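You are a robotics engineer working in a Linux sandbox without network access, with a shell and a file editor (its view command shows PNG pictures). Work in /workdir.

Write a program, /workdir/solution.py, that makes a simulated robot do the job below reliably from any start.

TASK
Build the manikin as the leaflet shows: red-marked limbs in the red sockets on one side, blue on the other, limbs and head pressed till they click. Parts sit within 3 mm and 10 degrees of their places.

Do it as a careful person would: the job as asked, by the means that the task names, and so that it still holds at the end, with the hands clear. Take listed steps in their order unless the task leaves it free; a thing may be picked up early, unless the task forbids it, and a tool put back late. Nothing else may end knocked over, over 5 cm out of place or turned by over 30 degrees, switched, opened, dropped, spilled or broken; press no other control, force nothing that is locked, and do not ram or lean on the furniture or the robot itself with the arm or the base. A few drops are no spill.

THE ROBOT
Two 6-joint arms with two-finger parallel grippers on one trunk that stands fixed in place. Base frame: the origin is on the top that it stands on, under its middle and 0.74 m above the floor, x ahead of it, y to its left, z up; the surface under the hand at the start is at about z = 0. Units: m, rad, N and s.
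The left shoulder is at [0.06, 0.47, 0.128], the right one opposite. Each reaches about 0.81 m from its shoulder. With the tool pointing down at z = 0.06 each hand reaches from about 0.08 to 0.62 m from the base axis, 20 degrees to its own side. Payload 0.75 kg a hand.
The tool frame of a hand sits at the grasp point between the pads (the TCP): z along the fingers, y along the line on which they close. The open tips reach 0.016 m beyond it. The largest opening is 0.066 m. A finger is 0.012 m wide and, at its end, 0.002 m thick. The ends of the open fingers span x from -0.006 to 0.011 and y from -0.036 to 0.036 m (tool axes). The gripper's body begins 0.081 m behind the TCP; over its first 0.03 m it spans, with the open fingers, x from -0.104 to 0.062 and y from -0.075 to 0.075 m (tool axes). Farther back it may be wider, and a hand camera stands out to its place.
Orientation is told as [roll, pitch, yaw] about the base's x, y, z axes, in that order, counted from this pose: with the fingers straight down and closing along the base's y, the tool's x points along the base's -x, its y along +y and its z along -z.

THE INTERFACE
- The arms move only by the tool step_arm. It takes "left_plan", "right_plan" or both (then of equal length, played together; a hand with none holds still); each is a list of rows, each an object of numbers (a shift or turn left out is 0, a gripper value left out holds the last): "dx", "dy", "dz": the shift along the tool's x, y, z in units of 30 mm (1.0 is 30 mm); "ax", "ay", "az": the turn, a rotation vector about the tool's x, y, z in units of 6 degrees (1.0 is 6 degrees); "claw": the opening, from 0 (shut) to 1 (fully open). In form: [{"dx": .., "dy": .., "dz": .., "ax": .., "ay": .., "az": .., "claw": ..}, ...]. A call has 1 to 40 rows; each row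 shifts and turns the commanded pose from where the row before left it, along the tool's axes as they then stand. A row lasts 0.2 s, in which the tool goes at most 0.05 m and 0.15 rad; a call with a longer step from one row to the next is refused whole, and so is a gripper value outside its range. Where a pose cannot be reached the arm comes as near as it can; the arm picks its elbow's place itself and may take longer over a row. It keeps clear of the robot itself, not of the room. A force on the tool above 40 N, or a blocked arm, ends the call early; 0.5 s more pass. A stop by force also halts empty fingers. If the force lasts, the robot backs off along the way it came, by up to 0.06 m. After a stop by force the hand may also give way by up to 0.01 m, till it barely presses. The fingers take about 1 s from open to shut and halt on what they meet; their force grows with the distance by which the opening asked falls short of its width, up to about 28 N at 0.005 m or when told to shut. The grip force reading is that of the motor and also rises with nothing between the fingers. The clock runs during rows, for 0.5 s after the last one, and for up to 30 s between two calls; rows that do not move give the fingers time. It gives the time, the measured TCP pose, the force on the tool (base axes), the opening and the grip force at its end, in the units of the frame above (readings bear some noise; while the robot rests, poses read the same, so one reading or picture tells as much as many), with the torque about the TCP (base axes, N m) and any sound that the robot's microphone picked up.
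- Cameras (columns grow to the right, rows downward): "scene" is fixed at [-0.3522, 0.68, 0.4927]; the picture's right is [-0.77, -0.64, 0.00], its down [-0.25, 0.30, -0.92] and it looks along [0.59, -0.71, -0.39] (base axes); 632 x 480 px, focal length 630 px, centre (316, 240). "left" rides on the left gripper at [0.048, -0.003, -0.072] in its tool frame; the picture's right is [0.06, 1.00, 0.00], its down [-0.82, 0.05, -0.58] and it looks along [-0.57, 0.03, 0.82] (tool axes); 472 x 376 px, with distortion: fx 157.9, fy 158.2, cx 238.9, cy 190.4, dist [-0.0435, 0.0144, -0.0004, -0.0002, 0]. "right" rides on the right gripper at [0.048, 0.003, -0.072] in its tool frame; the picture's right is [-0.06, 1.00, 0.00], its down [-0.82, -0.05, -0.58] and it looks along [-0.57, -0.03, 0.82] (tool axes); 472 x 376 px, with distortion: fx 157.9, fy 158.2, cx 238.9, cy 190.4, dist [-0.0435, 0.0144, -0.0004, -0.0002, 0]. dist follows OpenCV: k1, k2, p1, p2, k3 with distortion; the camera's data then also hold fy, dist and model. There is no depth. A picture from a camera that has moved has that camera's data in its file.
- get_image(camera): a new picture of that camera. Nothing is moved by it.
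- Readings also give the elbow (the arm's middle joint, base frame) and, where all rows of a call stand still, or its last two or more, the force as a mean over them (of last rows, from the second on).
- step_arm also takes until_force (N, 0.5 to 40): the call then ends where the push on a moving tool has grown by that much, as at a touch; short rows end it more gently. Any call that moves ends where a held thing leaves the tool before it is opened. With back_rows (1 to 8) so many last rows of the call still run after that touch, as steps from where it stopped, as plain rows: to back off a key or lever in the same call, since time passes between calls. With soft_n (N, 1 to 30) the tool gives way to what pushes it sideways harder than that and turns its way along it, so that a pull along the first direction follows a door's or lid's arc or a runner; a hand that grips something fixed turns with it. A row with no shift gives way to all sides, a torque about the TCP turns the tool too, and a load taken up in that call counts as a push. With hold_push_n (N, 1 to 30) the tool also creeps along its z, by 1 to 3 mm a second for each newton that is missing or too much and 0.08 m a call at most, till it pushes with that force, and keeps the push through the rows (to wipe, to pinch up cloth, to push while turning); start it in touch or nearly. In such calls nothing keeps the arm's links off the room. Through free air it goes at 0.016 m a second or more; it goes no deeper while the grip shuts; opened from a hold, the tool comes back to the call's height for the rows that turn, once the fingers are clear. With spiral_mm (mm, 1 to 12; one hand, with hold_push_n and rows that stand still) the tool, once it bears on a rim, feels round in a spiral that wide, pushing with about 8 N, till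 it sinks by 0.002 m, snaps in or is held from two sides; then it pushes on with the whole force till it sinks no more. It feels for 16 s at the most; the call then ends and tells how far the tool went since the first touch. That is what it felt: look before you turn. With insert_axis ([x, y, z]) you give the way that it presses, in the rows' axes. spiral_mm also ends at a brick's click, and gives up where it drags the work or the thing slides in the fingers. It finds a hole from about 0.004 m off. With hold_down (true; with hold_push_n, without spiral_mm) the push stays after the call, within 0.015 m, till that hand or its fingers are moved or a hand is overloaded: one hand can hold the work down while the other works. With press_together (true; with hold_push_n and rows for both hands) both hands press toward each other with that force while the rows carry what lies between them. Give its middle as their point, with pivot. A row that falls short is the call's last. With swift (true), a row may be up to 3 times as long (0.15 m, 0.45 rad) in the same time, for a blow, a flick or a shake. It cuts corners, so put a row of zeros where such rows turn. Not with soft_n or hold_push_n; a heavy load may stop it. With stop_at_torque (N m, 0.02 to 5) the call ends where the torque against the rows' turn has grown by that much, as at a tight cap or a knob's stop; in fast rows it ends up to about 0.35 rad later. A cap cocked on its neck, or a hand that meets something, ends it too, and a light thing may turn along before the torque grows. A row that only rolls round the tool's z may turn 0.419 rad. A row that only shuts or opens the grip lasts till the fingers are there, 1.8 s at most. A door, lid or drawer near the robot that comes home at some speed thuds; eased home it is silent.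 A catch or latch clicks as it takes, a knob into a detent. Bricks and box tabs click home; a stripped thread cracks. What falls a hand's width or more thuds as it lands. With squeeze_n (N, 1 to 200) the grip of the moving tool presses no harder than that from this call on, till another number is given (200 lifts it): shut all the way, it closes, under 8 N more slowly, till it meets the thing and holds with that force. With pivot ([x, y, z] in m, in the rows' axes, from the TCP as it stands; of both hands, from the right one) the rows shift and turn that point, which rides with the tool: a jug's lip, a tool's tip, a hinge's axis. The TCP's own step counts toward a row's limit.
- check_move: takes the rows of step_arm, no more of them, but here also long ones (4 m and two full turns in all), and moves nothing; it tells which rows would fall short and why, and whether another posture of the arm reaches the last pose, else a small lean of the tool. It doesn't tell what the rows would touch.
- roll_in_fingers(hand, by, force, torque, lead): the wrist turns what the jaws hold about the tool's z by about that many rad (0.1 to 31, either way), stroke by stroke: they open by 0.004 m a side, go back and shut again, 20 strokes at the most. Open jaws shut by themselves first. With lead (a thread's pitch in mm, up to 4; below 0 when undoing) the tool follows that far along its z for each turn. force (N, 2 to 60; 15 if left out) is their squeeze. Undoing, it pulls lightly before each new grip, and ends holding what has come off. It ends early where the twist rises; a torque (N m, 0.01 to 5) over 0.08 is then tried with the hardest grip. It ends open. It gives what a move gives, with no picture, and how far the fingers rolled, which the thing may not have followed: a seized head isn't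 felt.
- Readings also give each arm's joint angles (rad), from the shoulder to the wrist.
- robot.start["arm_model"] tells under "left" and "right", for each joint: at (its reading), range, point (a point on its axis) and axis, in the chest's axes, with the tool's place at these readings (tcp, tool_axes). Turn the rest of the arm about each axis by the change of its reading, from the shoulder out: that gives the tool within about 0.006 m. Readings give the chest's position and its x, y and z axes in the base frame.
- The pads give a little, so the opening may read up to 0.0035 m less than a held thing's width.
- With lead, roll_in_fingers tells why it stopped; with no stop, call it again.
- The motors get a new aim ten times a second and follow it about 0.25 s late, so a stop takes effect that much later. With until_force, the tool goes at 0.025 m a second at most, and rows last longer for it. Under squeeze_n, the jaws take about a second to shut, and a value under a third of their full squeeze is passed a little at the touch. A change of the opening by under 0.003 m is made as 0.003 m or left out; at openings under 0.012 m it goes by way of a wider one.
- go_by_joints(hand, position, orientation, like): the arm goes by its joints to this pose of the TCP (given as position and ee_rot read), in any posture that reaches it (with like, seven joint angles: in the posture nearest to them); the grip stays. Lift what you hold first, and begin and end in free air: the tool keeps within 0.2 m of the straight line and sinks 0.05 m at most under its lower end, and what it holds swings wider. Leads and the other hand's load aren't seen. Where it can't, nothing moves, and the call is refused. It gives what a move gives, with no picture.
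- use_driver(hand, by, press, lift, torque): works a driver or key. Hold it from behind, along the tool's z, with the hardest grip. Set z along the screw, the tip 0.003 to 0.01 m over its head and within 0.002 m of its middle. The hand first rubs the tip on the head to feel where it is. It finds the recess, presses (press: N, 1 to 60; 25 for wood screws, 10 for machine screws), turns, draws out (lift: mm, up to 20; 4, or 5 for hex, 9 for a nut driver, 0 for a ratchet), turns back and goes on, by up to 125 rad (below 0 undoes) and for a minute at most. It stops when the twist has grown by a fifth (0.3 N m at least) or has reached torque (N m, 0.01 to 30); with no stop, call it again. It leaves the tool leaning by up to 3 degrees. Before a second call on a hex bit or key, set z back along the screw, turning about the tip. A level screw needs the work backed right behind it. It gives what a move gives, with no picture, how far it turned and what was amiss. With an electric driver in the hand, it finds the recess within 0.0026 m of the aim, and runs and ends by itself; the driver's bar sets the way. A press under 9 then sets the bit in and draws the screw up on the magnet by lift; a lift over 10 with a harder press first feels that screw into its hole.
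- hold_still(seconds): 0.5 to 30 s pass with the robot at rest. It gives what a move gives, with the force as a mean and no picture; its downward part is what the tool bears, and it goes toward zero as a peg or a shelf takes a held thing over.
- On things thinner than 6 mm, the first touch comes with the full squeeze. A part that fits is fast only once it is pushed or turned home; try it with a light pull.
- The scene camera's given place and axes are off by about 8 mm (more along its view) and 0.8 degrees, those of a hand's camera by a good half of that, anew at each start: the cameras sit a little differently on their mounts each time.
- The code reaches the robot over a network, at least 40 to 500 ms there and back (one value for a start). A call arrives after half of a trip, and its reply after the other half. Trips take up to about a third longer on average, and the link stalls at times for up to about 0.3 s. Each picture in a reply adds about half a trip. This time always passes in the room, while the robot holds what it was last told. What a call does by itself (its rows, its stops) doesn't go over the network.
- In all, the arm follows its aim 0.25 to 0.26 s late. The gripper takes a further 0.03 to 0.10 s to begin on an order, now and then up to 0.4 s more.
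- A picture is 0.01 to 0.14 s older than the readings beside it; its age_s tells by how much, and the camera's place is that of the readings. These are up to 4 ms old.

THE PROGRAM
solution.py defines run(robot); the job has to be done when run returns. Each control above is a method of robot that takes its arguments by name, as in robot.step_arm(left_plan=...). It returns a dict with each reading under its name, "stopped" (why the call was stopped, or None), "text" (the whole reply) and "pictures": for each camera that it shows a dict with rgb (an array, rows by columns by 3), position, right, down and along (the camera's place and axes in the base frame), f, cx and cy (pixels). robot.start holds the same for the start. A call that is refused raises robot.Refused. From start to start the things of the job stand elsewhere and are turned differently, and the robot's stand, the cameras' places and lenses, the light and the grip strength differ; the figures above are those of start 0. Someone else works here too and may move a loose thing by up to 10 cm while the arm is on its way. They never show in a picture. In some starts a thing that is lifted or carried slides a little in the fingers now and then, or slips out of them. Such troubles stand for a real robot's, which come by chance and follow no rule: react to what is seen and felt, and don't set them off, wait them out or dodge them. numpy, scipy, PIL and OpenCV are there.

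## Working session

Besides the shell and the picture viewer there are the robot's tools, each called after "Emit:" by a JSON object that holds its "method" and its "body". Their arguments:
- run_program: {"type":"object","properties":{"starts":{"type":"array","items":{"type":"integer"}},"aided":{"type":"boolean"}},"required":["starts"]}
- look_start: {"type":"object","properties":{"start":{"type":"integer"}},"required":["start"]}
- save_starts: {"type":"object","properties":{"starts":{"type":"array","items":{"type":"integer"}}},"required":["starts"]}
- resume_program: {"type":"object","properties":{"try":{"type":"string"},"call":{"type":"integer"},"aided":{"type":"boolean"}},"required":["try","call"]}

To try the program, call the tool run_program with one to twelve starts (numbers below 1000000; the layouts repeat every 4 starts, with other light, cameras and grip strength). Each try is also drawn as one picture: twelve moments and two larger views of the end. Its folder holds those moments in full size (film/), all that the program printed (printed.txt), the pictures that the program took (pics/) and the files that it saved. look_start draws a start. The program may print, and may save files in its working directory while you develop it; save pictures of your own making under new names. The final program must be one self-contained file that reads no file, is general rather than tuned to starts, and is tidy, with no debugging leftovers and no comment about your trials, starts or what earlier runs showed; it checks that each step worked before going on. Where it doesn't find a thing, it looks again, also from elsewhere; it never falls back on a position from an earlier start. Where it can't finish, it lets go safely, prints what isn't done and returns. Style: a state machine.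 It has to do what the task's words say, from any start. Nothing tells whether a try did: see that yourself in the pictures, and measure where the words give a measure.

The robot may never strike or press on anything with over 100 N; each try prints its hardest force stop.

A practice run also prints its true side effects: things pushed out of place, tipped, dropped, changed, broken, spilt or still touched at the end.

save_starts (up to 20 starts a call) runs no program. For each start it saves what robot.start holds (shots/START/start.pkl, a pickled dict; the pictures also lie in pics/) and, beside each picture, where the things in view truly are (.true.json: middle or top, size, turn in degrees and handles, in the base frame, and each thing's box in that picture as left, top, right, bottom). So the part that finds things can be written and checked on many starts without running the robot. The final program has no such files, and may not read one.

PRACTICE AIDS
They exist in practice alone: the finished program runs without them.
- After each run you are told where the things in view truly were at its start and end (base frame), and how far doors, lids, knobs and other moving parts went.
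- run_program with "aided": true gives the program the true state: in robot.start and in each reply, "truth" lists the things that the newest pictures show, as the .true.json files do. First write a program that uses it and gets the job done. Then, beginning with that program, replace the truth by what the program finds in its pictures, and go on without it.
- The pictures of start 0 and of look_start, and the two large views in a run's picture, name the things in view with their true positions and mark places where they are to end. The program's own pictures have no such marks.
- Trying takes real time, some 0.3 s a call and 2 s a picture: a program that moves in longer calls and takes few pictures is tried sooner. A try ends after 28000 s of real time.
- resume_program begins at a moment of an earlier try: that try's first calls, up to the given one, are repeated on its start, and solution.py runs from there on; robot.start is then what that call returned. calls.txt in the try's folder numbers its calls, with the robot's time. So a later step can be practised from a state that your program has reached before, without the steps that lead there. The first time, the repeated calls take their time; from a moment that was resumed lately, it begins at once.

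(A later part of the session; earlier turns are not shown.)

```bash
cd /workdir && cat dj.py && cat build.py
```

```text
# dev wrapper round Job: logs, truth, checkpoints
from dv import *
import manikin as M
class Log:
    """robot proxy that counts calls and logs"""
    def __init__(s,robot,start=None,n=0):
        s._r=robot; s.start=start or robot.start; s.n=n; s.Refused=robot.Refused; s.truth={}
    def __getattr__(s,k):
        f=getattr(s._r,k)
        def g(**kw):
            s.n+=1; r=f(**kw)
            for t in r.get('truth') or []:
                n=NAMES.get(t['name'],t['name'])
                if n=='limb holder': n='red holder' if t['centre'][1]>.03 else 'blue holder'
                o=s.truth.get(n); s.truth[n]=t
                if o and n!=getattr(s,'busy',None) and (norm(np.subtract(o['centre'],t['centre']))>.004 or abs(o['tilt']-t['tilt'])>6): print('!!MOVED #%d'%s.n,n,o['centre'],o['yaw'],o['tilt'],'->',t['centre'],t['yaw'],t['tilt'])
            if k!='get_image':
                x=news(r); o={a:b for a,b in kw.items() if not a.endswith('_plan') and a!='insert_axis'}
                sd='left' if 'left_plan' in kw else 'right'
                if x or o: print('      #%d t%.0f'%(s.n,r['time']),sd[0],o or '','F',r[sd+'_ft_force'],'w',r[sd+'_gripper_width'],*[y.replace('; the commanded pose is now the measured one','*') for y in x])
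            return r
        return g
def f1(x): return np.array2string(np.asarray(x),precision=1,suppress_small=True,separator=' ').replace('  ',' ').replace('[ ','[')
class DJob(Job):
    def __init__(s,robot,start,resume=None):
        sys.stdout=open('out.txt','w',buffering=1); s.start=start; s.log=[]; s.state=''
        if resume:
            ck=pickle.load(open(f'/workdir/runs/{resume[0]}/ck/{resume[1]}.pkl','rb')); s.R=Log(robot,ck['start'],ck['n'])
        else: s.R=Log(robot)
        super().__init__(s.R)
        if resume:
            for a,d in zip(s.arms,ck['arms']): a.rig.correct(np.r_[d['errors'],np.zeros(6)][:18]); a.rig.cast=d.get('cast',np.zeros(2)); a.read(d['reply']); a.lag=d['lag']; a.goal=d.get('goal',a.q); a.clicks=d['clicks']; a.load=d['load'] and Thing(d['load'][0],SHAPES[d['load'][0]],d['load'][1])
            s.things={n:s.things[n].at(T) for n,(T,o) in ck['things'].items()}; s.__dict__.update(ck['misc'])
            if ck['arm'] is not None: s.arm=s.arms[ck['arm']]
            if 'name' in ck['misc']: s.part=PARTS[s.name]
            s.first=ck['state']
    def save(s,state):
        os.makedirs('ck',exist_ok=True); st={k:v for k,v in s.R.start.items()}
        pickle.dump(dict(start=st,n=s.R.n,state=state,arm=s.arms.index(s.arm) if hasattr(s,'arm') else None,
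          arms=[dict(errors=a.rig.errors,cast=a.rig.cast,reply={k:v for k,v in a.reply.items() if k not in('pictures','arm_model')},lag=a.lag,goal=a.goal,clicks=a.clicks,load=a.load and (a.load.name,a.load.pose)) for a in s.arms],
          things={n:(t.pose,None) for n,t in s.things.items()},
          misc={k:v for k,v in s.__dict__.items() if k in('built','name','grasp','way','turn','clicks','tries','stowed','calibrated')}),open(f'ck/{s.R.n}.pkl','wb'))
    def look(s,arm):
        v=super().look(arm); o=s.other(arm); v.tag='%d'%s.R.n
        s.log.append(dict(tag=v.tag,state=s.state,name=getattr(s,'name',''),side=arm.side,rgb=v.rgb,q=v.q,opening=v.opening,focal=v.focal,centre=v.centre,dist=v.dist,other=(o.q,o.opening),truth=dict(s.R.truth),scene={t.name:t.pose for t in s.scene()}))
        return v
    def noted(s,views):
        for e in s.log[-8:]:
            if e['tag'] in [v.tag for v in views]: e['scene']={t.name:t.pose for t in s.scene()}
    def tru(s,name,T):
        t=s.R.truth.get(name)
        if not t or name not in SHAPES: return ''
        P=np.vstack([x.vertices for x in SHAPES[name]]); c=apply(T,(P.min(0)+P.max(0))/2)
        return 'vs truth %s yaw %.0f tilt %.1f/%d'%(f1(1000*(c-t['centre'])),wrap(bearing(T[:3,0])-t['yaw']*DEG)/DEG,tilt_of(T)/DEG,t['tilt'])
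    def refit(s,views,spreads,*a,**k):
        T={t.name:t.pose for t in s.scene()}; r=super().refit(views,spreads,*a,**k); s.noted(views); N={t.name:t.pose for t in s.scene()}
        for n,f in s.fits.items(): print('   fit',n,','.join(v.tag for v in views),'%.2f/%d'%f[1:],f1(mm(gap(f.pose,T[n]))),s.tru(n,f.pose))
        return r
    def locate(s,views):
        r=super().locate(views)
        for n,f in s.fits.items(): print('   found',n,'%.2f'%f.score,s.tru(n,f.pose))
        return r
    def known(s):
        cal=pickle.load(open(f'/workdir/cal{s.start}.pkl','rb'))
        for a in s.arms: a.rig.errors=cal[a.side][0]
        s.things=world(s.start); l,r=s.arms
        r.move(shifted(r.tool,UP*.03),.03); l.move(shifted(l.tool,UP*.1),.03); return s.choose
    def dump(s): pickle.dump(dict(log=s.log,start=s.R.start,errors=[a.rig.errors for a in s.arms],casts=[a.rig.cast for a in s.arms]),open('log.pkl','wb'))
    def play(s,state=None,until=None):
        state=getattr(s,state or s.first); t0=time.time()
        try:
          while state:
            s.R.busy=next((x.load.name for x in s.arms if x.load),None) or (s.name if state.__name__ in('take','check','push') else None)
            s.state=state.__name__; s.save(s.state); a=getattr(s,'arm',None); x=''
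            if a and a.load and s.state in('insert','press','release'): x='off '+f1(mm(gap(inv(s.place_of(s.name)@s.turn)@a.tool@a.load.pose,pose())))
            if s.state=='reach': G=s.grasp.tool; x='%s h%.0f t%.0f c%.0f q%s'%(a.side,bearing(-G[:3,0]+G[:3,2])/DEG,np.arccos(min(1,-G[2,2]))/DEG,s.way.clearance*1e3,f1(s.way.postures[0]))
            print('#%d'%s.R.n,s.state,getattr(s,'name',''),'t%.0f real%.0f'%(max(a.reply['time'] for a in s.arms),time.time()-t0),'w%.1f'%(a.opening*1e3) if a else '',x)
            if until and until(s): break
            state=state()
        except Trouble as e:
            print('TROUBLE',e)
            for a in s.arms: s.look(a)
            s.R.get_image(camera='scene'); print('  truth',s.R.truth.get(getattr(s,'name','')))
        finally: s.dump()
_settle=Arm.settle
def settle(a,T,*x,**k):
    n=a.robot.n; r=_settle(a,T,*x,**k); print('    settle',a.robot.n-n,f1(mm(gap(a.tool,T)))); return r
Arm.settle=settle
_move=dj_move=Arm.move
def move(a,T,*x,**k):
    r=_move(a,T,*x,**k); e=mm(gap(a.tool,T))
    if sys._getframe(1).f_code.co_name!='settle': print('    move #%d'%a.robot.n,a.side[0],f1(e),'F',f1(a.force),'w%.1f'%(a.opening*1e3),'' if r else 'FAILED')
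    return r
Arm.move=move
_lean=dj_lean=Arm.lean
def lean(a,q,p,f):
    r=_lean(a,q,p,f); print('    lean #%d'%a.robot.n,f,f1(mm(gap(a.tool,a.rig.tool(q)))),'F',f1(a.force),'M',a.reply[a.side+'_moment'],'w%.1f'%(a.opening*1e3)); return r
Arm.lean=lean
def load(run):
    """views of a run, with .things"""
    D=pickle.load(open(f'/workdir/runs/{run}/log.pkl','rb')); rigs={k:Rig(D['start'],k) for k in SIDES}
    for k,e in zip(SIDES,D['errors']): rigs[k].correct(np.r_[e,np.zeros(6)][:18])
    for k,c in zip(SIDES,D.get('casts',[])): rigs[k].cast=c
    V={}
    for e in D['log']:
        rig=rigs[e['side']]; T=rig.chain.forward(e['q'])[0]@rig.told_mount
        v=View(dict(rgb=e['rgb'],f=e['focal'][0],fy=e['focal'][1],cx=e['centre'][0]+.5,cy=e['centre'][1]+.5,dist=e['dist'],position=T[:3,3],right=T[:3,0],down=T[:3,1],along=T[:3,2]),rig,e['q'],e['opening'])
        v.tag=e['tag']; v.e=e; v.other_arm=arm_things(rigs['left' if e['side']=='right' else 'right'],*e['other'])
        v.things={n:Thing(n,SHAPES[n],T) for n,T in e['scene'].items() if n in SHAPES}; V[int(v.tag)]=v
    return V
def show(run,tags=None,cols=4,k=1,lines=True,pick=None):
    from mod import tile
    V=load(run); ims=[]
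    for t,v in V.items():
        if (tags and t not in tags) or (pick and not pick(v.e)): continue
        im=cv2.resize(v.rgb[...,::-1],None,fx=k,fy=k,interpolation=cv2.INTER_CUBIC); th=list(v.things.values())
        for x in th if lines else []:
            p,_,_=visible_outline(v,x,th,4/k)
            for a in v.project(apply(x.pose,p)): cv2.circle(im,tuple(int(round(b)) for b in (a+.5)*k-.5),0 if k<2 else 1,(255,0,255),-1)
        im=np.ascontiguousarray(im[::-1,::-1]); cv2.putText(im,'%d %s %s %s'%(t,v.e['side'][0],v.e['state'],v.e['name']),(2,14),0,.5,(0,255,255),1); ims.append(im)
    tile(ims,cols)
import glob,sys
txt=''.join(open(f).read() for f in sorted(glob.glob('/workdir/src/*.py')))
open('/workdir/manikin.py','w').write(txt)
if len(sys.argv)>1: open('/workdir/solution.py','w').write(txt)
```

```bash
cd /workdir && cat src/10_geometry.py src/15_shapes.py src/17_models.py
```

```text
from collections import namedtuple
from copy import copy
from functools import lru_cache
from itertools import islice, product

import cv2
import numpy as np
from scipy import ndimage, sparse
from scipy.spatial import ConvexHull, cKDTree
from scipy.spatial.transform import Rotation

SIDES = ("left", "right")
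DEG = np.pi / 180
UP = np.array([0.0, 0.0, 1.0])
TOOL_DOWN = np.diag([-1.0, 1.0, -1.0])


class Trouble(Exception):
    """A step that did not work."""


# ---------------------------------------------------------------- geometry

def rot(vector):
    return cv2.Rodrigues(np.asarray(vector, float))[0]


def rotvec(matrix):
    return Rotation.from_matrix(matrix).as_rotvec()


def pose(position=(0, 0, 0), rotation=np.eye(3)):
    T = np.eye(4)
    T[:3, :3], T[:3, 3] = rotation, position
    return T


def flat_pose(x, y, z, yaw):
    return pose((x, y, z), rot(UP * yaw))


def inv(T):
    return np.linalg.inv(T)


def apply(T, points):
    return np.asarray(points) @ T[:3, :3].T + T[:3, 3]


def nudged(T, step):
    """T shifted by step[:3] and turned in its place by step[3:], in the outer frame."""
    return pose(T[:3, 3] + step[:3], rot(step[3:]) @ T[:3, :3])


def shifted(T, shift):
    return pose(T[:3, 3] + shift, T[:3, :3])


def gap(A, B):
    """The step that nudges B onto A."""
    return np.r_[A[:3, 3] - B[:3, 3], rotvec(A[:3, :3] @ B[:3, :3].T)]


def between(A, B, share):
    return nudged(A, share * gap(B, A))


def norm(vectors):
    return np.linalg.norm(vectors, axis=-1)


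def unit(vectors):
    vectors = np.asarray(vectors, float)
    return vectors / np.maximum(norm(vectors), 1e-12)[..., None]


def wrap(angle):
    return (angle + np.pi) % (2 * np.pi) - np.pi


def bearing(vector):
    return np.arctan2(vector[1], vector[0])


def tilt_of(T):
    return np.arccos(np.clip(T[2, 2], -1, 1))


def aim(heading, tilt, roll=0.0):
    """Tool axes with the fingers swung from straight down towards a heading."""
    return Rotation.from_euler("xyz", [roll, -tilt, heading]).as_matrix() @ TOOL_DOWN


def axes_matrix(axes):
    u, _, vt = np.linalg.svd(np.array(axes, float).T)
    return u @ vt


class Chain:
    """Kinematics of one arm, in the base frame."""

    def __init__(self, start, side):
        model = start["arm_model"][side]
        chest = pose(np.round(start["chest position"], 3), axes_matrix(start["chest axes"]))
        self.used = [i for i, axis in enumerate(model["axis"]) if any(axis)]
        at, axis, point, limits = (np.array(model[key])[self.used]
                                   for key in ("at", "axis", "point", "range"))
        self.at, self.limits = at, limits
        self.axes, self.points = unit(axis) @ chest[:3, :3].T, apply(chest, point)
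        self.tool = chest @ pose(model["tcp"], axes_matrix(model["tool_axes"]))
        self.upright = self.forward(np.zeros(6))

    def changed(self, zeros, motion):
        """The chain with these angles added to all readings, and moved as a whole."""
        chain = copy(self)
        chain.at, chain.tool = self.at - zeros, motion @ self.tool
        chain.axes, chain.points = self.axes @ motion[:3, :3].T, apply(motion, self.points)
        return chain

    def forward(self, q):
        """The tool's pose, and a point on each joint's axis with that axis."""
        R, t = np.eye(3), np.zeros(3)
        points, axes = np.empty((6, 3)), np.empty((6, 3))
        for i in range(6):
            points[i], axes[i] = R @ self.points[i] + t, R @ self.axes[i]
            R = R @ rot(self.axes[i] * (q[i] - self.at[i]))
            t = points[i] - R @ self.points[i]
        return pose(t, R) @ self.tool, points, axes

    def jacobian(self, q):
        T, points, axes = self.forward(q)
        return T, np.vstack([np.cross(axes, T[:3, 3] - points).T, axes.T])

    def solve(self, target, q):
        """Joint angles near q that reach the target, or None."""
        for _ in range(30):
            T, J = self.jacobian(q)
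            error = gap(target, T)
            if np.abs(error).max() < 2e-5:
                return q
            step = np.linalg.solve(J.T @ J + 1e-5 * np.eye(6), J.T @ error)
            q = q + step * min(1.0, 0.4 / np.abs(step).max())
        return None

    def postures(self, target):
        """Roughly the joint angles that reach the target with the elbow up, for both ways of the wrist."""
        tool, points, axes = self.upright
        wrist = target[:3, 3] - norm(tool[:3, 3] - points[4]) * target[:3, 2] - points[1]
        upper, fore, span = norm(points[2] - points[1]), norm(points[4] - points[2]), norm(wrist)
        if not 0.1 < span < upper + fore:
            return []
        lean = np.arctan2(norm(wrist[:2]), wrist[2])
        upper_lean = lean - np.arccos((upper ** 2 + span ** 2 - fore ** 2) / (2 * upper * span))
        fore_lean = lean + np.arccos((fore ** 2 + span ** 2 - upper ** 2) / (2 * fore * span))
        shoulder = upper_lean - np.arctan2(*(points[2] - points[1])[[0, 2]])
        R = (rot(UP * bearing(wrist)) @ rot((0, fore_lean, 0))).T @ target[:3, :3]
        roll, bend, spin = bearing(R[:, 2]), np.arccos(np.clip(R[2, 2], -1, 1)), np.arctan2(R[2, 1], -R[2, 0])
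        signs = np.sign(axes.sum(1))
        return [wrap(signs * (bearing(wrist), shoulder, fore_lean - shoulder, roll + flip, bend * np.cos(flip), spin + flip))
                for flip in (0, np.pi)]


# ---------------------------------------------------------------- convex solids

class Solid:
    """A convex body of one material."""

    def __init__(self, vertices, material):
        self.vertices, self.material = np.asarray(vertices, float), material
        hull = ConvexHull(self.vertices)
        self.facets, self.volume = hull.equations, hull.volume
        self.planes = self.facets[np.unique(self.facets.round(6), axis=0, return_index=True)[1]]
        this, corner = np.nonzero(hull.neighbors > np.arange(len(self.facets))[:, None])
        self.edge_facets = np.c_[this, hull.neighbors[this, corner]]
        self.edges = np.c_[hull.simplices[this, (corner + 1) % 3], hull.simplices[this, (corner + 2) % 3]]
        self.middle = (self.vertices.min(0) + self.vertices.max(0)) / 2
        self.radius = norm(self.vertices - self.middle).max()

    def distance(self, points):
        """A lower bound of the distance of each point; below zero inside."""
        return (points @ self.planes[:, :3].T + self.planes[:, 3]).max(-1)

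    def outline(self, eye, spacing):
        """Points on the outline seen from the eye, an angle of spacing apart, with outward normals."""
        front = (self.facets[:, :3] @ eye + self.facets[:, 3] > 0)[self.edge_facets]
        ends = self.edges[front[:, 0] != front[:, 1]]
        a, b = self.vertices[ends[:, 0]], self.vertices[ends[:, 1]]
        normals = np.cross(unit(a - eye), unit(b - eye))
        spans = norm(normals) / spacing
        normals = unit(normals) * np.sign((normals * (a - self.vertices.mean(0))).sum(1))[:, None]
        total = np.cumsum(spans)
        marks = np.arange(0.5, spans.sum())
        k = np.searchsorted(total, marks)
        share = ((total[k] - marks) / spans[k])[:, None]
        return a[k] + share * (b[k] - a[k]), normals[k]

    def entry(self, eye, directions):
        """How far each unit ray from the eye runs till it enters; infinite if it misses."""
        out = np.full(len(directions), np.inf)
        near = np.flatnonzero(norm(np.cross(directions, self.middle - eye)) < self.radius)
        if len(near):
            slope = directions[near] @ self.planes[:, :3].T + 1e-12
            run = -(self.planes[:, :3] @ eye + self.planes[:, 3]) / slope
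            enter, leave = np.where(slope < 0, run, 0).max(1), np.where(slope > 0, run, np.inf).min(1)
            out[near] = np.where(enter < leave, enter, np.inf)
        return out

    @lru_cache(200)
    def surface(self, spacing):
        """Points that cover the surface."""
        a, b = self.vertices[self.edges[:, 0]], self.vertices[self.edges[:, 1]]
        shares = np.linspace(0, 1, int(norm(b - a).max() / spacing) + 2)[:, None, None]
        axes = [np.arange(low, high + spacing, spacing) for low, high in zip(self.vertices.min(0), self.vertices.max(0))]
        grid = np.stack(np.meshgrid(*axes), -1).reshape(-1, 3)
        heights = grid @ self.planes[:, :3].T + self.planes[:, 3]
        depth = heights.max(1)
        skin = (grid - depth[:, None] * self.planes[heights.argmax(1), :3])[(depth <= 0) & (depth > -spacing)]
        points = np.vstack([(a + shares * (b - a)).reshape(-1, 3), skin])
        return points[np.unique(np.round(points / spacing), axis=0, return_index=True)[1]]


def loft(rings, at=(0, 0, 0), sides=24):
    """Vertices of a stack of ellipses, each given as (z, radius) or (z, x radius, y radius)."""
    turn = np.arange(sides) * 2 * np.pi / sides
    return np.vstack([np.c_[ring[1] * np.cos(turn), ring[-1] * np.sin(turn), np.full(sides, ring[0])]
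                      for ring in rings]) + at


def block(slices, at=(0, 0, 0)):
    """Vertices of a stack of rectangles, each given as (z, half length in x, half length in y)."""
    return np.array([(i * x, j * y, z) for z, x, y in slices for i in (-1, 1) for j in (-1, 1)], float) + at


def ball(centre, radius):
    return loft([(radius * np.sin(a), radius * np.cos(a)) for a in np.linspace(-80, 80, 9) * DEG], centre, 18)


def barrel(start, end, rings):
    """Vertices of a loft along the line from start to end; a ring's z is its share of that line."""
    line = np.subtract(end, start)
    z = unit(line)
    x = unit(np.cross([0, 1, 0], z))
    body = loft([(ring[0] * norm(line), *ring[1:]) for ring in rings], sides=18)
    return body @ np.array([x, np.cross(z, x), z]) + start


# ---------------------------------------------------------------- the shapes of the job, in millimetres
# A part's frame has x towards the manikin's blue side, y towards its back and z up.

def solids(*pieces):
    return [Solid(np.asarray(vertices) / 1000, material) for vertices, material in pieces]


def patch(x, y, z, half_x, half_y):
    return block([(z - 0.1, half_x, half_y), (z + 0.1, half_x, half_y)], (x, y, 0))


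def disc(x, y, z, *radii):
    return loft([(z - 0.1, *radii), (z + 0.1, *radii)], (x, y, 0), 18)


def cuboid(x, y, z):
    return [(a, b, c) for a in x for b in y for c in z]


def peg(half_x, half_y, length):
    return block([(0, half_x, half_y), (1 - length, half_x, half_y), (-length, half_x - 1, half_y - 1)])


def foot():
    turns = np.linspace(0, np.pi / 2, 4)
    return [(side * (8.5 - radius + (radius - inset) * np.cos(a)), y + way * (radius - inset) * np.sin(a), z)
            for y, way, radius in ((-13.2, -1, 6.8), (8.4, 1, 5.6)) for side in (-1, 1) for a in turns
            for z, inset in ((0, 1.2), (1.2, 0), (7.5, 0), (8.7, 1.2))]


def leg_shape(ankle, knee, hip, colour):
    return solids((peg(5.1, 9, 12), "wood"), (foot(), "wood"),
                  (ball(ankle, 6.6), "wood"), (ball(knee, 8.5), "wood"), (ball(hip, 10.9), "wood"),
                  (barrel(ankle, knee, [(0.06, 6), (0.35, 8.5), (0.68, 10.1), (0.92, 8.5)]), "wood"),
                  (barrel(knee, hip, [(0.08, 8.6), (0.35, 10.9), (0.68, 12.7), (0.88, 10.8)]), "wood"),
                  (disc(0, -11.1, 8.8, 4.4), colour))


def arm_shape(shoulder, elbow, wrist, tip, colour):
    return solids((peg(3.3, 3.9, 14.5), "wood"), (loft([(0, 6.9), (4.8, 6.9)], sides=18), colour),
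                  (ball(shoulder, 9.5), "wood"), (ball(elbow, 6.4), "wood"), (ball(wrist, 5), "wood"),
                  (barrel(shoulder, elbow, [(0.15, 7.1), (0.38, 8.1), (0.65, 7.3), (0.93, 5.9)]), "wood"),
                  (barrel(elbow, wrist, [(0.07, 5.9), (0.3, 7.3), (0.62, 6.4), (0.94, 4.6)]), "wood"),
                  (barrel(wrist, tip, [(0.1, 4.1), (0.45, 6.9), (1, 3.2)]), "wood"))


def holder_shape(post):
    return solids((block([(0, 75, 35), (20, 75, 35)]), "holder"),
                  (block([(20, 8.8, 11.9), (105, 8.8, 11.9)], (post, 0, 0)), "holder"))


SHAPES = {
    "stand": solids((loft([(0, 69.9), (16.5, 69.9), (19.5, 66.9)], sides=48), "base"),
                    (loft([(19.5, 3.2), (154, 3.2)], sides=12), "metal"),
                    (loft([(154, 5.7), (160, 5.7)], sides=18), "metal"),
                    (block([(160, 2.5, 2.5), (295, 2.5, 2.5), (297, 1.2, 1.2)]), "metal"),
                    (patch(-19.4, -4.5, 19.5, 4.8, 8.8), "hole"), (patch(34.1, -12.6, 19.5, 4.8, 8.8), "hole"),
                    (disc(-18.8, -37.7, 19.5, 5), "red"), (disc(33.8, -45.9, 19.5, 5), "blue")),
    "leaflet": solids((cuboid((-210, 210), (-97, 97), [0]) + cuboid((-210, 210), (50, 60), [265]), "paper")),
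    "red holder": holder_shape(-40),
    "blue holder": holder_shape(40),
    "red leg": leg_shape((0, 5.9, 14.6), (0.4, 2.9, 72.1), (0.7, 3.5, 127.9), "red"),
    "blue leg": leg_shape((-0.1, 6.2, 15.3), (-4.3, -6.4, 74.5), (-15.7, 12.9, 128.4), "blue"),
    "pelvis": solids((loft([(0, 28.1, 18), (4.5, 32.3, 20.2), (17.6, 31, 19.4), (32, 23.8, 14.8)]), "wood"),
                     (patch(0, 0, 32, 2.5, 2.5), "hole")),
    "waist": solids((loft([(0, 12.8), (4.7, 16.6), (9, 17.3), (13.3, 16.6), (18, 12.8)]), "wood"),
                    (disc(0, 0, 18, 3.3), "hole")),
    "chest": solids((loft([(0, 24.5, 12.2), (16, 33.8, 17.2), (30.5, 40.1, 20.6), (43, 43.4, 21.5)]), "wood"),
                    (loft([(43, 20.8, 20.7), (50, 21, 19.6), (55, 18.1, 16.7), (58, 9.1, 9.8)]), "wood"),
                    (disc(-33.1, 0, 43, 8.8, 11), "red"), (disc(33.1, 0, 43, 8.8, 11), "blue"), (patch(0, 0, 58, 2.5, 2.5), "hole"),
                    (patch(-33.1, 0, 43, 3.3, 4.4), "hole"), (patch(33.1, 0, 43, 3.3, 4.4), "hole")),
    "neck": solids((loft([(0, 8.3), (2.7, 9.9), (12.3, 10.1), (15, 8.8)]), "wood"), (disc(0, 0, 15, 3.3), "hole")),
    "head": solids((loft([(0, 10.3), (5, 13.4), (13, 15.8), (22, 16.4), (30, 14.8), (36, 10.3), (40, 2.4)]), "wood")),
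    "red arm": arm_shape((-2, -0.8, 9.8), (-50.3, -0.3, 30.8), (-60.9, 0.1, 76.7), (-58.6, -0.4, 103.5), "red"),
    "blue arm": arm_shape((8.5, -1.7, 9.6), (52.7, 1.1, -17), (48.9, -10.1, -63.5), (46.2, -17.3, -88.8), "blue"),
}

# The hand in its tool frame; a finger as it stands when shut, on the side of +y.
FINGER = solids((cuboid((-0.5, 10), (0.5, 2.5), [16]) + cuboid((-20, 21), (5.5, 22), [-41]), "robot"),
                (cuboid((-20, 21), (5.5, 22), [-41]) + cuboid((-27, 32), (7, 25), (-52, -62))
                 + cuboid((-20, 23), (7, 25), [-81]), "robot"))
PALM = solids((cuboid((-22, 26), (-75, 75), (-105, -80)), "robot"),
              (cuboid((-38, 31), (-28, 28), (-165, -90)), "robot"),
              (cuboid((-106, -38), (-22, 22), (-140, -84)), "robot"))
HAND_CAMERA = solids((cuboid((26, 62), (-12, 12), (-92, -68)), "robot"))
TRUNK = solids((loft([(0, 48), (55, 48), (110, 38)]), "robot"),
               (barrel((0, 0, 80), (-260, 0, 700), [(0, 24), (1, 24)]), "robot"))


class Thing:
    """Solids that move as one, and where they are believed to be."""

    def __init__(self, name, shape, where=pose(), spacing=0.004):
        self.name, self.solids, self.pose, self.spacing = name, shape, where, spacing

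    @property
    def corners(self):
        return np.vstack([solid.vertices for solid in self.solids])

    @property
    def middle(self):
        return (self.corners.min(0) + self.corners.max(0)) / 2

    @property
    def radius(self):
        return norm(self.corners - self.middle).max()

    def at(self, where):
        return Thing(self.name, self.solids, where, self.spacing)

    def distance(self, points):
        local = apply(inv(self.pose), points)
        return np.min([solid.distance(local) for solid in self.solids], 0)

    def skin(self):
        """Points all over it, in its own frame."""
        return np.vstack([solid.surface(self.spacing) for solid in self.solids])


def joined(thing, others):
    """The thing with the others as parts of it."""
    parts = [Solid(apply(inv(thing.pose) @ other.pose, solid.vertices), solid.material) for other in others for solid in other.solids]
    return Thing(thing.name, thing.solids + parts, thing.pose)


def finger_poses(opening):
    return [pose((0, sign * opening / 2, 0), np.diag([1, sign, 1])) for sign in (1, -1)]


def hand_things(tool, opening):
    return [Thing("finger", FINGER, tool @ T, 0.008) for T in finger_poses(opening)] + [Thing("palm", PALM, tool, 0.012)]
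```

```bash
cd /workdir && cat src/25_fit.py src/27_find.py
```

```text
# ---------------------------------------------------------------- fitting shapes to pictures

# Colour of each material as log(red / green) and log(green / blue), then the spread of each.
COLOURS = {"wood": (0.14, 0.27, 0.11, 0.15), "holder": (0.27, 0.34, 0.15, 0.18), "base": (0.29, 0.21, 0.15, 0.14),
           "metal": (0.01, 0.05, 0.1, 0.1), "paper": (0.08, 0.14, 0.09, 0.12)}
TABLE_COLOUR = (-0.10, 0.15)
VIEW_SPREAD = np.r_[[0.0007] * 3, [0.12 * DEG] * 3]       # how well a camera's pose is known
Fit = namedtuple("Fit", "pose score count")
FITS = 0.15     # the share of an outline that lies on edges if the thing is there


def spread_of(shift, height, lean, turn):
    """A pose's uncertainty, from millimetres sideways and up, and degrees of lean and turn."""
    return np.r_[np.array([shift, shift, height]) / 1000, np.array([lean, lean, turn]) * DEG]


def tints(view):
    """For each pixel its red value, and its log(red / green) and log(green / blue) without the camera's cast."""
    rgb = cv2.GaussianBlur(view.rgb.astype(np.float32), (0, 0), 0.6)
    return rgb[..., 0], *np.moveaxis(-np.diff(np.log(rgb + 10)) - view.rig.cast.astype(np.float32), -1, 0)


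def likeness(view, material):
    """For each pixel, from 0 to 1, how much it looks like the material."""
    if material not in view.maps:
        red, a, b = tints(view)
        if material in COLOURS:
            a0, b0, sa, sb = COLOURS[material]
            rich = np.clip(np.minimum((330 - red) / 200, red / 60), 0.3, 1)       # colours pale in glare and in the dark
            like = np.exp(-0.25 * ((((a - rich * a0) / sa) ** 2 + ((b - rich * b0) / sb) ** 2) / (0.3 + 0.7 * rich) ** 2) ** 2)
        else:
            like = {"red": 2.5 * (a - b - 0.1), "blue": 0.4 - 2 * (a + b), "hole": 0.9 * (4.9 - np.log(red + 10)),
                    "table": (a < -0.04) & (b > 0.04) & (red > 35)}[material]
        view.maps[material] = np.clip(like, 0, 1).astype(np.float32)
    return view.maps[material]


def sample(image, pixels):
    pixels = np.asarray(pixels, np.float32)
    return cv2.remap(image, pixels[..., 0], pixels[..., 1], cv2.INTER_LINEAR, borderMode=cv2.BORDER_REPLICATE)


def visible_outline(view, thing, scene, spacing=2.5):
    """The outline that should show in the view: points and normals in the thing's frame, and solid numbers."""
    pixel = 1 / view.focal[0]
    eye = apply(inv(thing.pose), view.pose[:3, 3])
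    pieces = [solid.outline(eye, spacing * pixel) for solid in thing.solids]
    points, normals = (np.vstack(column) for column in zip(*pieces))
    index = np.concatenate([np.full(len(piece[0]), i) for i, piece in enumerate(pieces)])
    keep = view.contains(apply(thing.pose, points))
    points, normals, index = points[keep], normals[keep], index[keep]
    materials = np.array([solid.material for solid in thing.solids])[index]
    depth, rays = norm(points - eye), unit(points - eye)
    keep = np.ones(len(points), bool)
    for other in scene + view.fingers + view.other_arm:
        T = inv(other.pose) @ thing.pose
        origin = apply(T, eye)
        beside, within = (unit(rays + k * pixel * normals) @ T[:3, :3].T for k in (1.5, -1.5))
        for i, solid in enumerate(other.solids):
            live = keep & ~((index == i) & (other is thing))
            run = solid.entry(origin, beside[live])
            hidden = np.where(materials[live] == solid.material, np.isfinite(run), run < depth[live] - 0.004)
            keep[live] = ~hidden & (solid.entry(origin, within[live]) > depth[live] - 0.004)
    return points[keep], normals[keep], index[keep]


def find_edges(view, points, normals, materials, reach):
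    """Edges along the normal of each outline point: its pixel and normal, their offsets and merits."""
    pixels = view.project(points)
    local = view.project(points + 1e-4 * np.cross(normals, unit(points - view.pose[:3, 3]))) - pixels
    along = unit(local)
    across = along[:, ::-1] * (1, -1)
    across *= np.sign(((view.project(points + 1e-4 * normals) - pixels) * across).sum(1))[:, None]
    steps = np.arange(-reach - 2, reach + 2.1, 0.5)
    line = pixels[:, None] + steps[:, None] * across[:, None]
    strips = [sample(view.colour, line + k * along[:, None]) for k in (-1, 0, 1)]
    colour = sum(strips) / 3
    slope = norm(colour[:, 2:] - colour[:, :-2]) / (colour[:, 1:-1, 0] + 25)
    skew = (norm(strips[2] - strips[0]) / (colour[..., 0] + 25))[:, 4:-4]
    like = np.empty(line.shape[:2], np.float32)
    for material in set(materials):
        like[materials == material] = sample(likeness(view, material), line[materials == material])
    before, here, after = slope[:, 2:-4], slope[:, 3:-3], slope[:, 4:-2]
    inside, outside = np.maximum(like[:, :-8], like[:, 2:-6]), like[:, 8:]
    merit = ((here >= before) & (here > after)) * here / (here + 0.08) * np.clip(inside - 0.7 * outside, 0, 1)
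    merit /= 1 + (1.5 * skew / (here + 1e-6)) ** 2
    merit *= 0.6 / (merit.max(1, keepdims=True) + 0.1)      # a faint edge counts if it has no rival
    offsets = steps[4:-4] + 0.25 * np.clip((after - before) / np.maximum(2 * here - before - after, 1e-6), -1, 1)
    return pixels, across, offsets, merit


def pick_edges(offsets, merit, moved, width):
    """The likeliest edge of each line once the outline has moved: its distance and weight."""
    distance = offsets - moved[:, None]
    vote = merit * np.exp(-0.5 * (distance / width) ** 2)
    rows, best = np.arange(len(vote)), vote.argmax(1)
    return distance[rows, best], vote[rows, best]


def outline_lines(view, thing, scene, reach):
    """For the thing's outline in a view: how each point moves with the thing, and the edges across it."""
    points, normals, index = visible_outline(view, thing, scene)
    if len(points) < 4:
        return None
    points, normals = apply(thing.pose, points), normals @ thing.pose[:3, :3].T
    materials = np.array([solid.material for solid in thing.solids])[index]
    pixels, across, offsets, merit = find_edges(view, points, normals, materials, reach)
    slope = np.stack([((view.project(points + 1e-6 * e) - pixels) * across).sum(1) * 1e6 for e in np.eye(3)], 1)
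    return points, slope, offsets, merit


def fit(guesses, views, scene, widths=(3, 1.5, 1, 0.8), focus=None):
    """Lays the outlines of things on their edges, while each view may give a little.

    A guess is a thing, the spread of its pose, and the point (in its frame) about which it may turn.
    The outline near the focus counts most.
    Gives for each its new pose, the share of its outline that lies on edges, and that outline's number of points.
    """
    things, views = [guess[0].at(guess[0].pose) for guess in guesses], [copy(view) for view in views]
    spread = np.concatenate([guess[1] for guess in guesses] + [VIEW_SPREAD] * len(views))
    drift = np.zeros(len(spread))
    for turn, width in enumerate(widths):
        reach, columns = int(3 * width + 7) if turn == 0 else 6, []
        pivots = [apply(thing.pose, guess[2]) for thing, guess in zip(things, guesses)]
        for (i, thing), (k, view) in product(enumerate(things), enumerate(views, len(things))):
            lines = outline_lines(view, thing, scene + things, reach)
            if lines:
                points, slope = lines[:2]
                J = np.zeros((len(points), len(spread)))
                J[:, 6 * i:6 * i + 6] = np.c_[slope, np.cross(points - pivots[i], slope)]
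                J[:, 6 * k:6 * k + 6] = -np.c_[slope, np.cross(points - view.pose[:3, 3], slope)]
                stress = np.ones(len(J)) if focus is None else 0.5 + 3 * np.exp(-(norm(points - focus) / 0.016) ** 2)
                columns.append((J, *lines[2:], stress, np.full(len(J), i)))
        if not columns:
            return [Fit(guess[0].pose, 0.0, 0) for guess in guesses]
        J, offsets, merit, stress, owner = (np.concatenate(column) for column in zip(*columns))
        step = np.zeros(len(spread))
        if turn == 0:
            for i in set(owner):
                own = slice(6 * i, 6 * i + 6)
                step[own] = best_guess(J[owner == i, own], merit[owner == i], spread[own], reach)
            width = width / 1.5
        for _ in range(5):
            distance, weight = pick_edges(offsets, merit, J @ step, width)
            weight = weight * stress
            step = step + np.linalg.solve((J.T * weight) @ J + np.diag(spread ** -2.0),
                                          J.T @ (weight * distance) - (drift + step) / spread ** 2)
        drift += step
        for body, pivot, change in zip(things + views, pivots + [view.pose[:3, 3] for view in views], step.reshape(-1, 6)):
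            body.pose = nudged(pose(pivot), change) @ pose(-pivot) @ body.pose
    votes = pick_edges(offsets, merit, J @ step, 1.0)[1]
    return [Fit(thing.pose, votes[owner == i].sum() / (np.sum(owner == i) + 5), np.sum(owner == i)) for i, thing in enumerate(things)]


def search(guess, views, scene, wide):
    """Fits one thing from many first poses within a wide spread, and gives the best fit."""
    thing, spread, pivot = guess
    pivot, fits = pose(apply(thing.pose, pivot)), []
    for step in [np.zeros(6)] + [sign * 1.3 * axis for axis in np.diag(wide)[wide > spread] for sign in (1, -1)]:
        start = thing.at(nudged(pivot, step) @ inv(pivot) @ thing.pose)
        fits.append(fit([(start, *guess[1:])], views, scene, (3, 2, 1))[0])
    return max(fits, key=lambda found: found.score - 0.004 * np.sum((gap(found.pose @ inv(thing.pose) @ pivot, pivot) / wide) ** 2))


def best_guess(J, merit, spread, reach):
    """Of many random steps within the spread, the one that puts most of the outline near edges."""
    some = slice(None, None, max(1, len(J) // 400))
    steps = np.random.default_rng(0).normal(size=(1500, 6)) * np.linspace(0, 1.3, 1500)[:, None]
    places = np.arange(merit.shape[1])
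    votes = (merit[some, :, None] * np.exp(-0.5 * ((places[:, None] - places) / 3) ** 2)).max(1)
    columns = np.round(2 * ((steps * spread) @ J[some].T + reach)).astype(int) + 1
    gains = np.pad(votes, ((0, 0), (1, 1)))[np.arange(len(votes)), np.clip(columns, 0, len(places) + 1)].mean(1)
    return steps[np.argmax(gains - 0.002 * (steps ** 2).sum(1))] * spread


# ---------------------------------------------------------------- finding things on the table

CELL = 0.005
FIELD = np.array([(-0.2, -0.5, CELL), (0.68, 0.5, 0.16)])       # corners of the space that is searched
FOUND = 0.2     # how well a thing has to fit to count as found
YAWS = {"leaflet": range(-140, -39, 2), "pelvis": range(-180, 0, 8), "waist": [0], "head": [0], "neck": [0]}


def free_pixels(view):
    """1 where the picture is not filled by the hand's own fingers."""
    mask = np.ones(view.rgb.shape[:2], np.float32)
    for corners in finger_outlines(view):
        cv2.fillConvexPoly(mask, np.round(corners).astype(np.int32), 0)
    return mask


def measure_cast(views):
    """The tint of one camera's views, from the colour of the table."""
    points = np.mgrid[0:0.4:0.01, -0.35:0.35:0.01, 0:1].reshape(3, -1).T
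    logs = []
    for view in views:
        x, y = np.round(view.project(points[view.contains(points)])).astype(int).T
        logs.append(np.log(view.rgb[y, x][free_pixels(view)[y, x] > 0] + 10.0))
    colours = -np.diff(np.vstack(logs))
    return np.median(colours[colours[:, 0] < np.quantile(colours[:, 0], 0.8)], 0) - TABLE_COLOUR


def has_moved(thing, view, scene):
    """Whether the table shows where the foot of a thing should be."""
    solid = max(thing.solids, key=lambda solid: solid.volume)
    points = solid.surface(0.004)
    points = points[apply(thing.pose, points)[:, 2] < 0.025]
    points = points[::1 + len(points) // 300]
    outward = unit((points @ solid.planes[:, :3].T + solid.planes[:, 3] > -0.001) @ solid.planes[:, :3])
    points = apply(thing.pose, points - 0.005 * outward)
    points = points[view.contains(points) & (norm(points - view.pose[:3, 3]) < 0.6)]
    points = points[unhidden(view.pose[:3, 3], points, scene + hand_things(view.tool, view.opening) + view.other_arm)]
    return len(points) > 30 and sample(likeness(view, "table"), view.project(points)[None]).mean() > 0.06


def agreement(views, points):
    """For a 2-D array of points, the share of the views in which each looks wooden, red and blue."""
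    total = np.zeros((*points.shape[:2], 4), np.float32)
    for view in views:
        wooden = np.max([likeness(view, material) for material in ("wood", "holder", "base")], 0)
        layers = np.dstack([wooden, likeness(view, "red"), likeness(view, "blue"), np.ones_like(wooden)]) * free_pixels(view)[..., None]
        for rows in (slice(first, first + 16) for first in range(0, len(points), 16)):
            local = apply(inv(view.pose), points[rows]).astype(np.float32)
            weights = np.maximum(unit(local)[..., 2:] - 0.3, 0) / norm(local)[..., None] ** 2
            total[rows] += cv2.remap(layers, view.pixels(local).astype(np.float32), None, cv2.INTER_LINEAR) * weights
    return total[..., :3] / (total[..., 3:] + 1.5)


def marks_merit(thing, views):
    """From -1 to 1, how much more the coloured marks of a thing show their own colour than the other."""
    merits = [sign * np.subtract(*agreement(views, apply(thing.pose, [0.8 * solid.vertices + 0.2 * solid.middle]))[0, :, 1:].T).mean()
              for solid in thing.solids for sign, colour in ((1, "red"), (-1, "blue")) if solid.material == colour]
    return np.mean(merits) if merits else 0.0


def probes(thing):
    """Points in and around a thing, the first of them low and deep; for each a layer of the field, its value and a weight."""
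    corners = apply(thing.pose, thing.corners)
    low, high = np.maximum(corners.min(0) - 0.012, (-1, -1, CELL)), np.minimum(corners.max(0) + 0.012, (1, 1, FIELD[1, 2] - CELL))
    strength = 0.94
    if thing.name == "leaflet":     # paper looks half like wood, and only its lower front is seen from all round
        high, strength = np.minimum(high, (1, -0.07, 0.015)), 0.75
    points = np.random.default_rng(0).uniform(low, high, (4000, 3))
    points = points[np.abs(thing.distance(points)) < 0.015][:300]
    points = points[np.argsort(thing.distance(points) + 0.2 * points[:, 2])]
    eyes = (low + high) / 2 + loft([(0.45, 0.1), (0.35, 0.3)], sides=7) - (0, 0.3 * (strength < 0.9), 0)
    covered = strength * np.mean([~unhidden(eye, 2 * points - eye, [thing]) for eye in eyes], 0)
    groups = [(points, np.zeros(len(points), int), covered, np.full(len(points), 1 / len(points) / covered.var()))]
    groups += [(apply(thing.pose, [solid.middle]), [layer], [1.0], [0.1]) for solid in thing.solids
               for layer, colour in ((1, "red"), (2, "blue")) if solid.material == colour]
    return [np.concatenate(column) for column in zip(*groups)]


class Field:
    """What the views agree on, cell by cell."""

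    def __init__(self, views):
        self.views, self.scene = views, []
        self.points = np.stack(np.meshgrid(*[np.arange(low, high, CELL) for low, high in FIELD.T], indexing="ij"), -1, dtype=np.float32)
        self.values = agreement(views, self.points.reshape(len(self.points), -1, 3)).reshape(self.points.shape)

    def claim(self, thing):
        """Leaves what a thing fills out of later searches."""
        for points, values in zip(self.points, self.values):
            cells = (values[..., 0] > 0.25) & (norm(points - apply(thing.pose, thing.middle)) < thing.radius + 0.01)
            if cells.any():
                values[cells] *= (thing.distance(points[cells]) > 0.005)[:, None]
        self.scene.append(thing)

    def guesses(self, thing, yaws):
        """Poses that suit a thing that is shifted and turned on the table, each with its misfit; the best come first."""
        points, layers, values, weights = probes(thing)
        anchor = points[0] * (1, 1, 0)
        cells = np.argwhere(self.values[:, :, round(points[0, 2] / CELL) - 1, 0] > 0.55 * values[0])
        strides = np.array(self.values.strides) // self.values.itemsize
        offsets = [np.round((points - anchor) @ rot(UP * yaw).T / CELL - UP).astype(int) @ strides[:3] + layers for yaw in yaws]
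        misfits = np.array([np.concatenate([(self.values.take(some[:, None] + offset, mode="clip") - values) ** 2 @ weights
                                            for some in np.array_split(cells @ strides[:2], 20)]) for offset in offsets])
        turns = np.array([rot(UP * yaw) @ (apply(thing.pose, thing.middle) - anchor) for yaw in yaws])
        middles = FIELD[0, :2] + CELL * cells + turns[:, None, :2]
        while misfits.min(initial=np.inf) < np.inf:
            turn, cell = np.unravel_index(misfits.argmin(), misfits.shape)
            yield misfits[turn, cell], flat_pose(*(FIELD[0, :2] + CELL * cells[cell]), 0, yaws[turn]) @ pose(-anchor) @ thing.pose
            misfits[(norm(middles - middles[turn, cell]) < 0.03) & (np.cos(yaws - yaws[turn]) > -0.3)[:, None]] = np.inf

    def views_of(self, thing):
        """The nearest views that show a thing."""
        middle = apply(thing.pose, [thing.middle])
        views = [view for view in self.views
                 if view.contains(middle, 15)[0] and unhidden(view.pose[:3, 3], middle, view.fingers + self.scene)[0]]
        return sorted(views, key=lambda view: norm(view.pose[:3, 3] - middle[0]))[:8]

    def find(self, thing):
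        """The best fit of a thing that rests on the table as it is posed, but anywhere."""
        best = Fit(thing.pose, 0.0, 0)
        for _, where in islice(self.guesses(thing, np.array(YAWS.get(thing.name, range(0, 360, 8))) * DEG), 4):
            views = self.views_of(thing.at(where))
            found = fit([(thing.at(where), spread_of(3, 0.7, 0.01, 5), thing.middle)], views, [], (2, 1, 0.8))[0]
            found = found._replace(score=found.score + 0.2 * marks_merit(thing.at(found.pose), views))
            best = max(best, found, key=lambda fit: fit.score)
        return best
```

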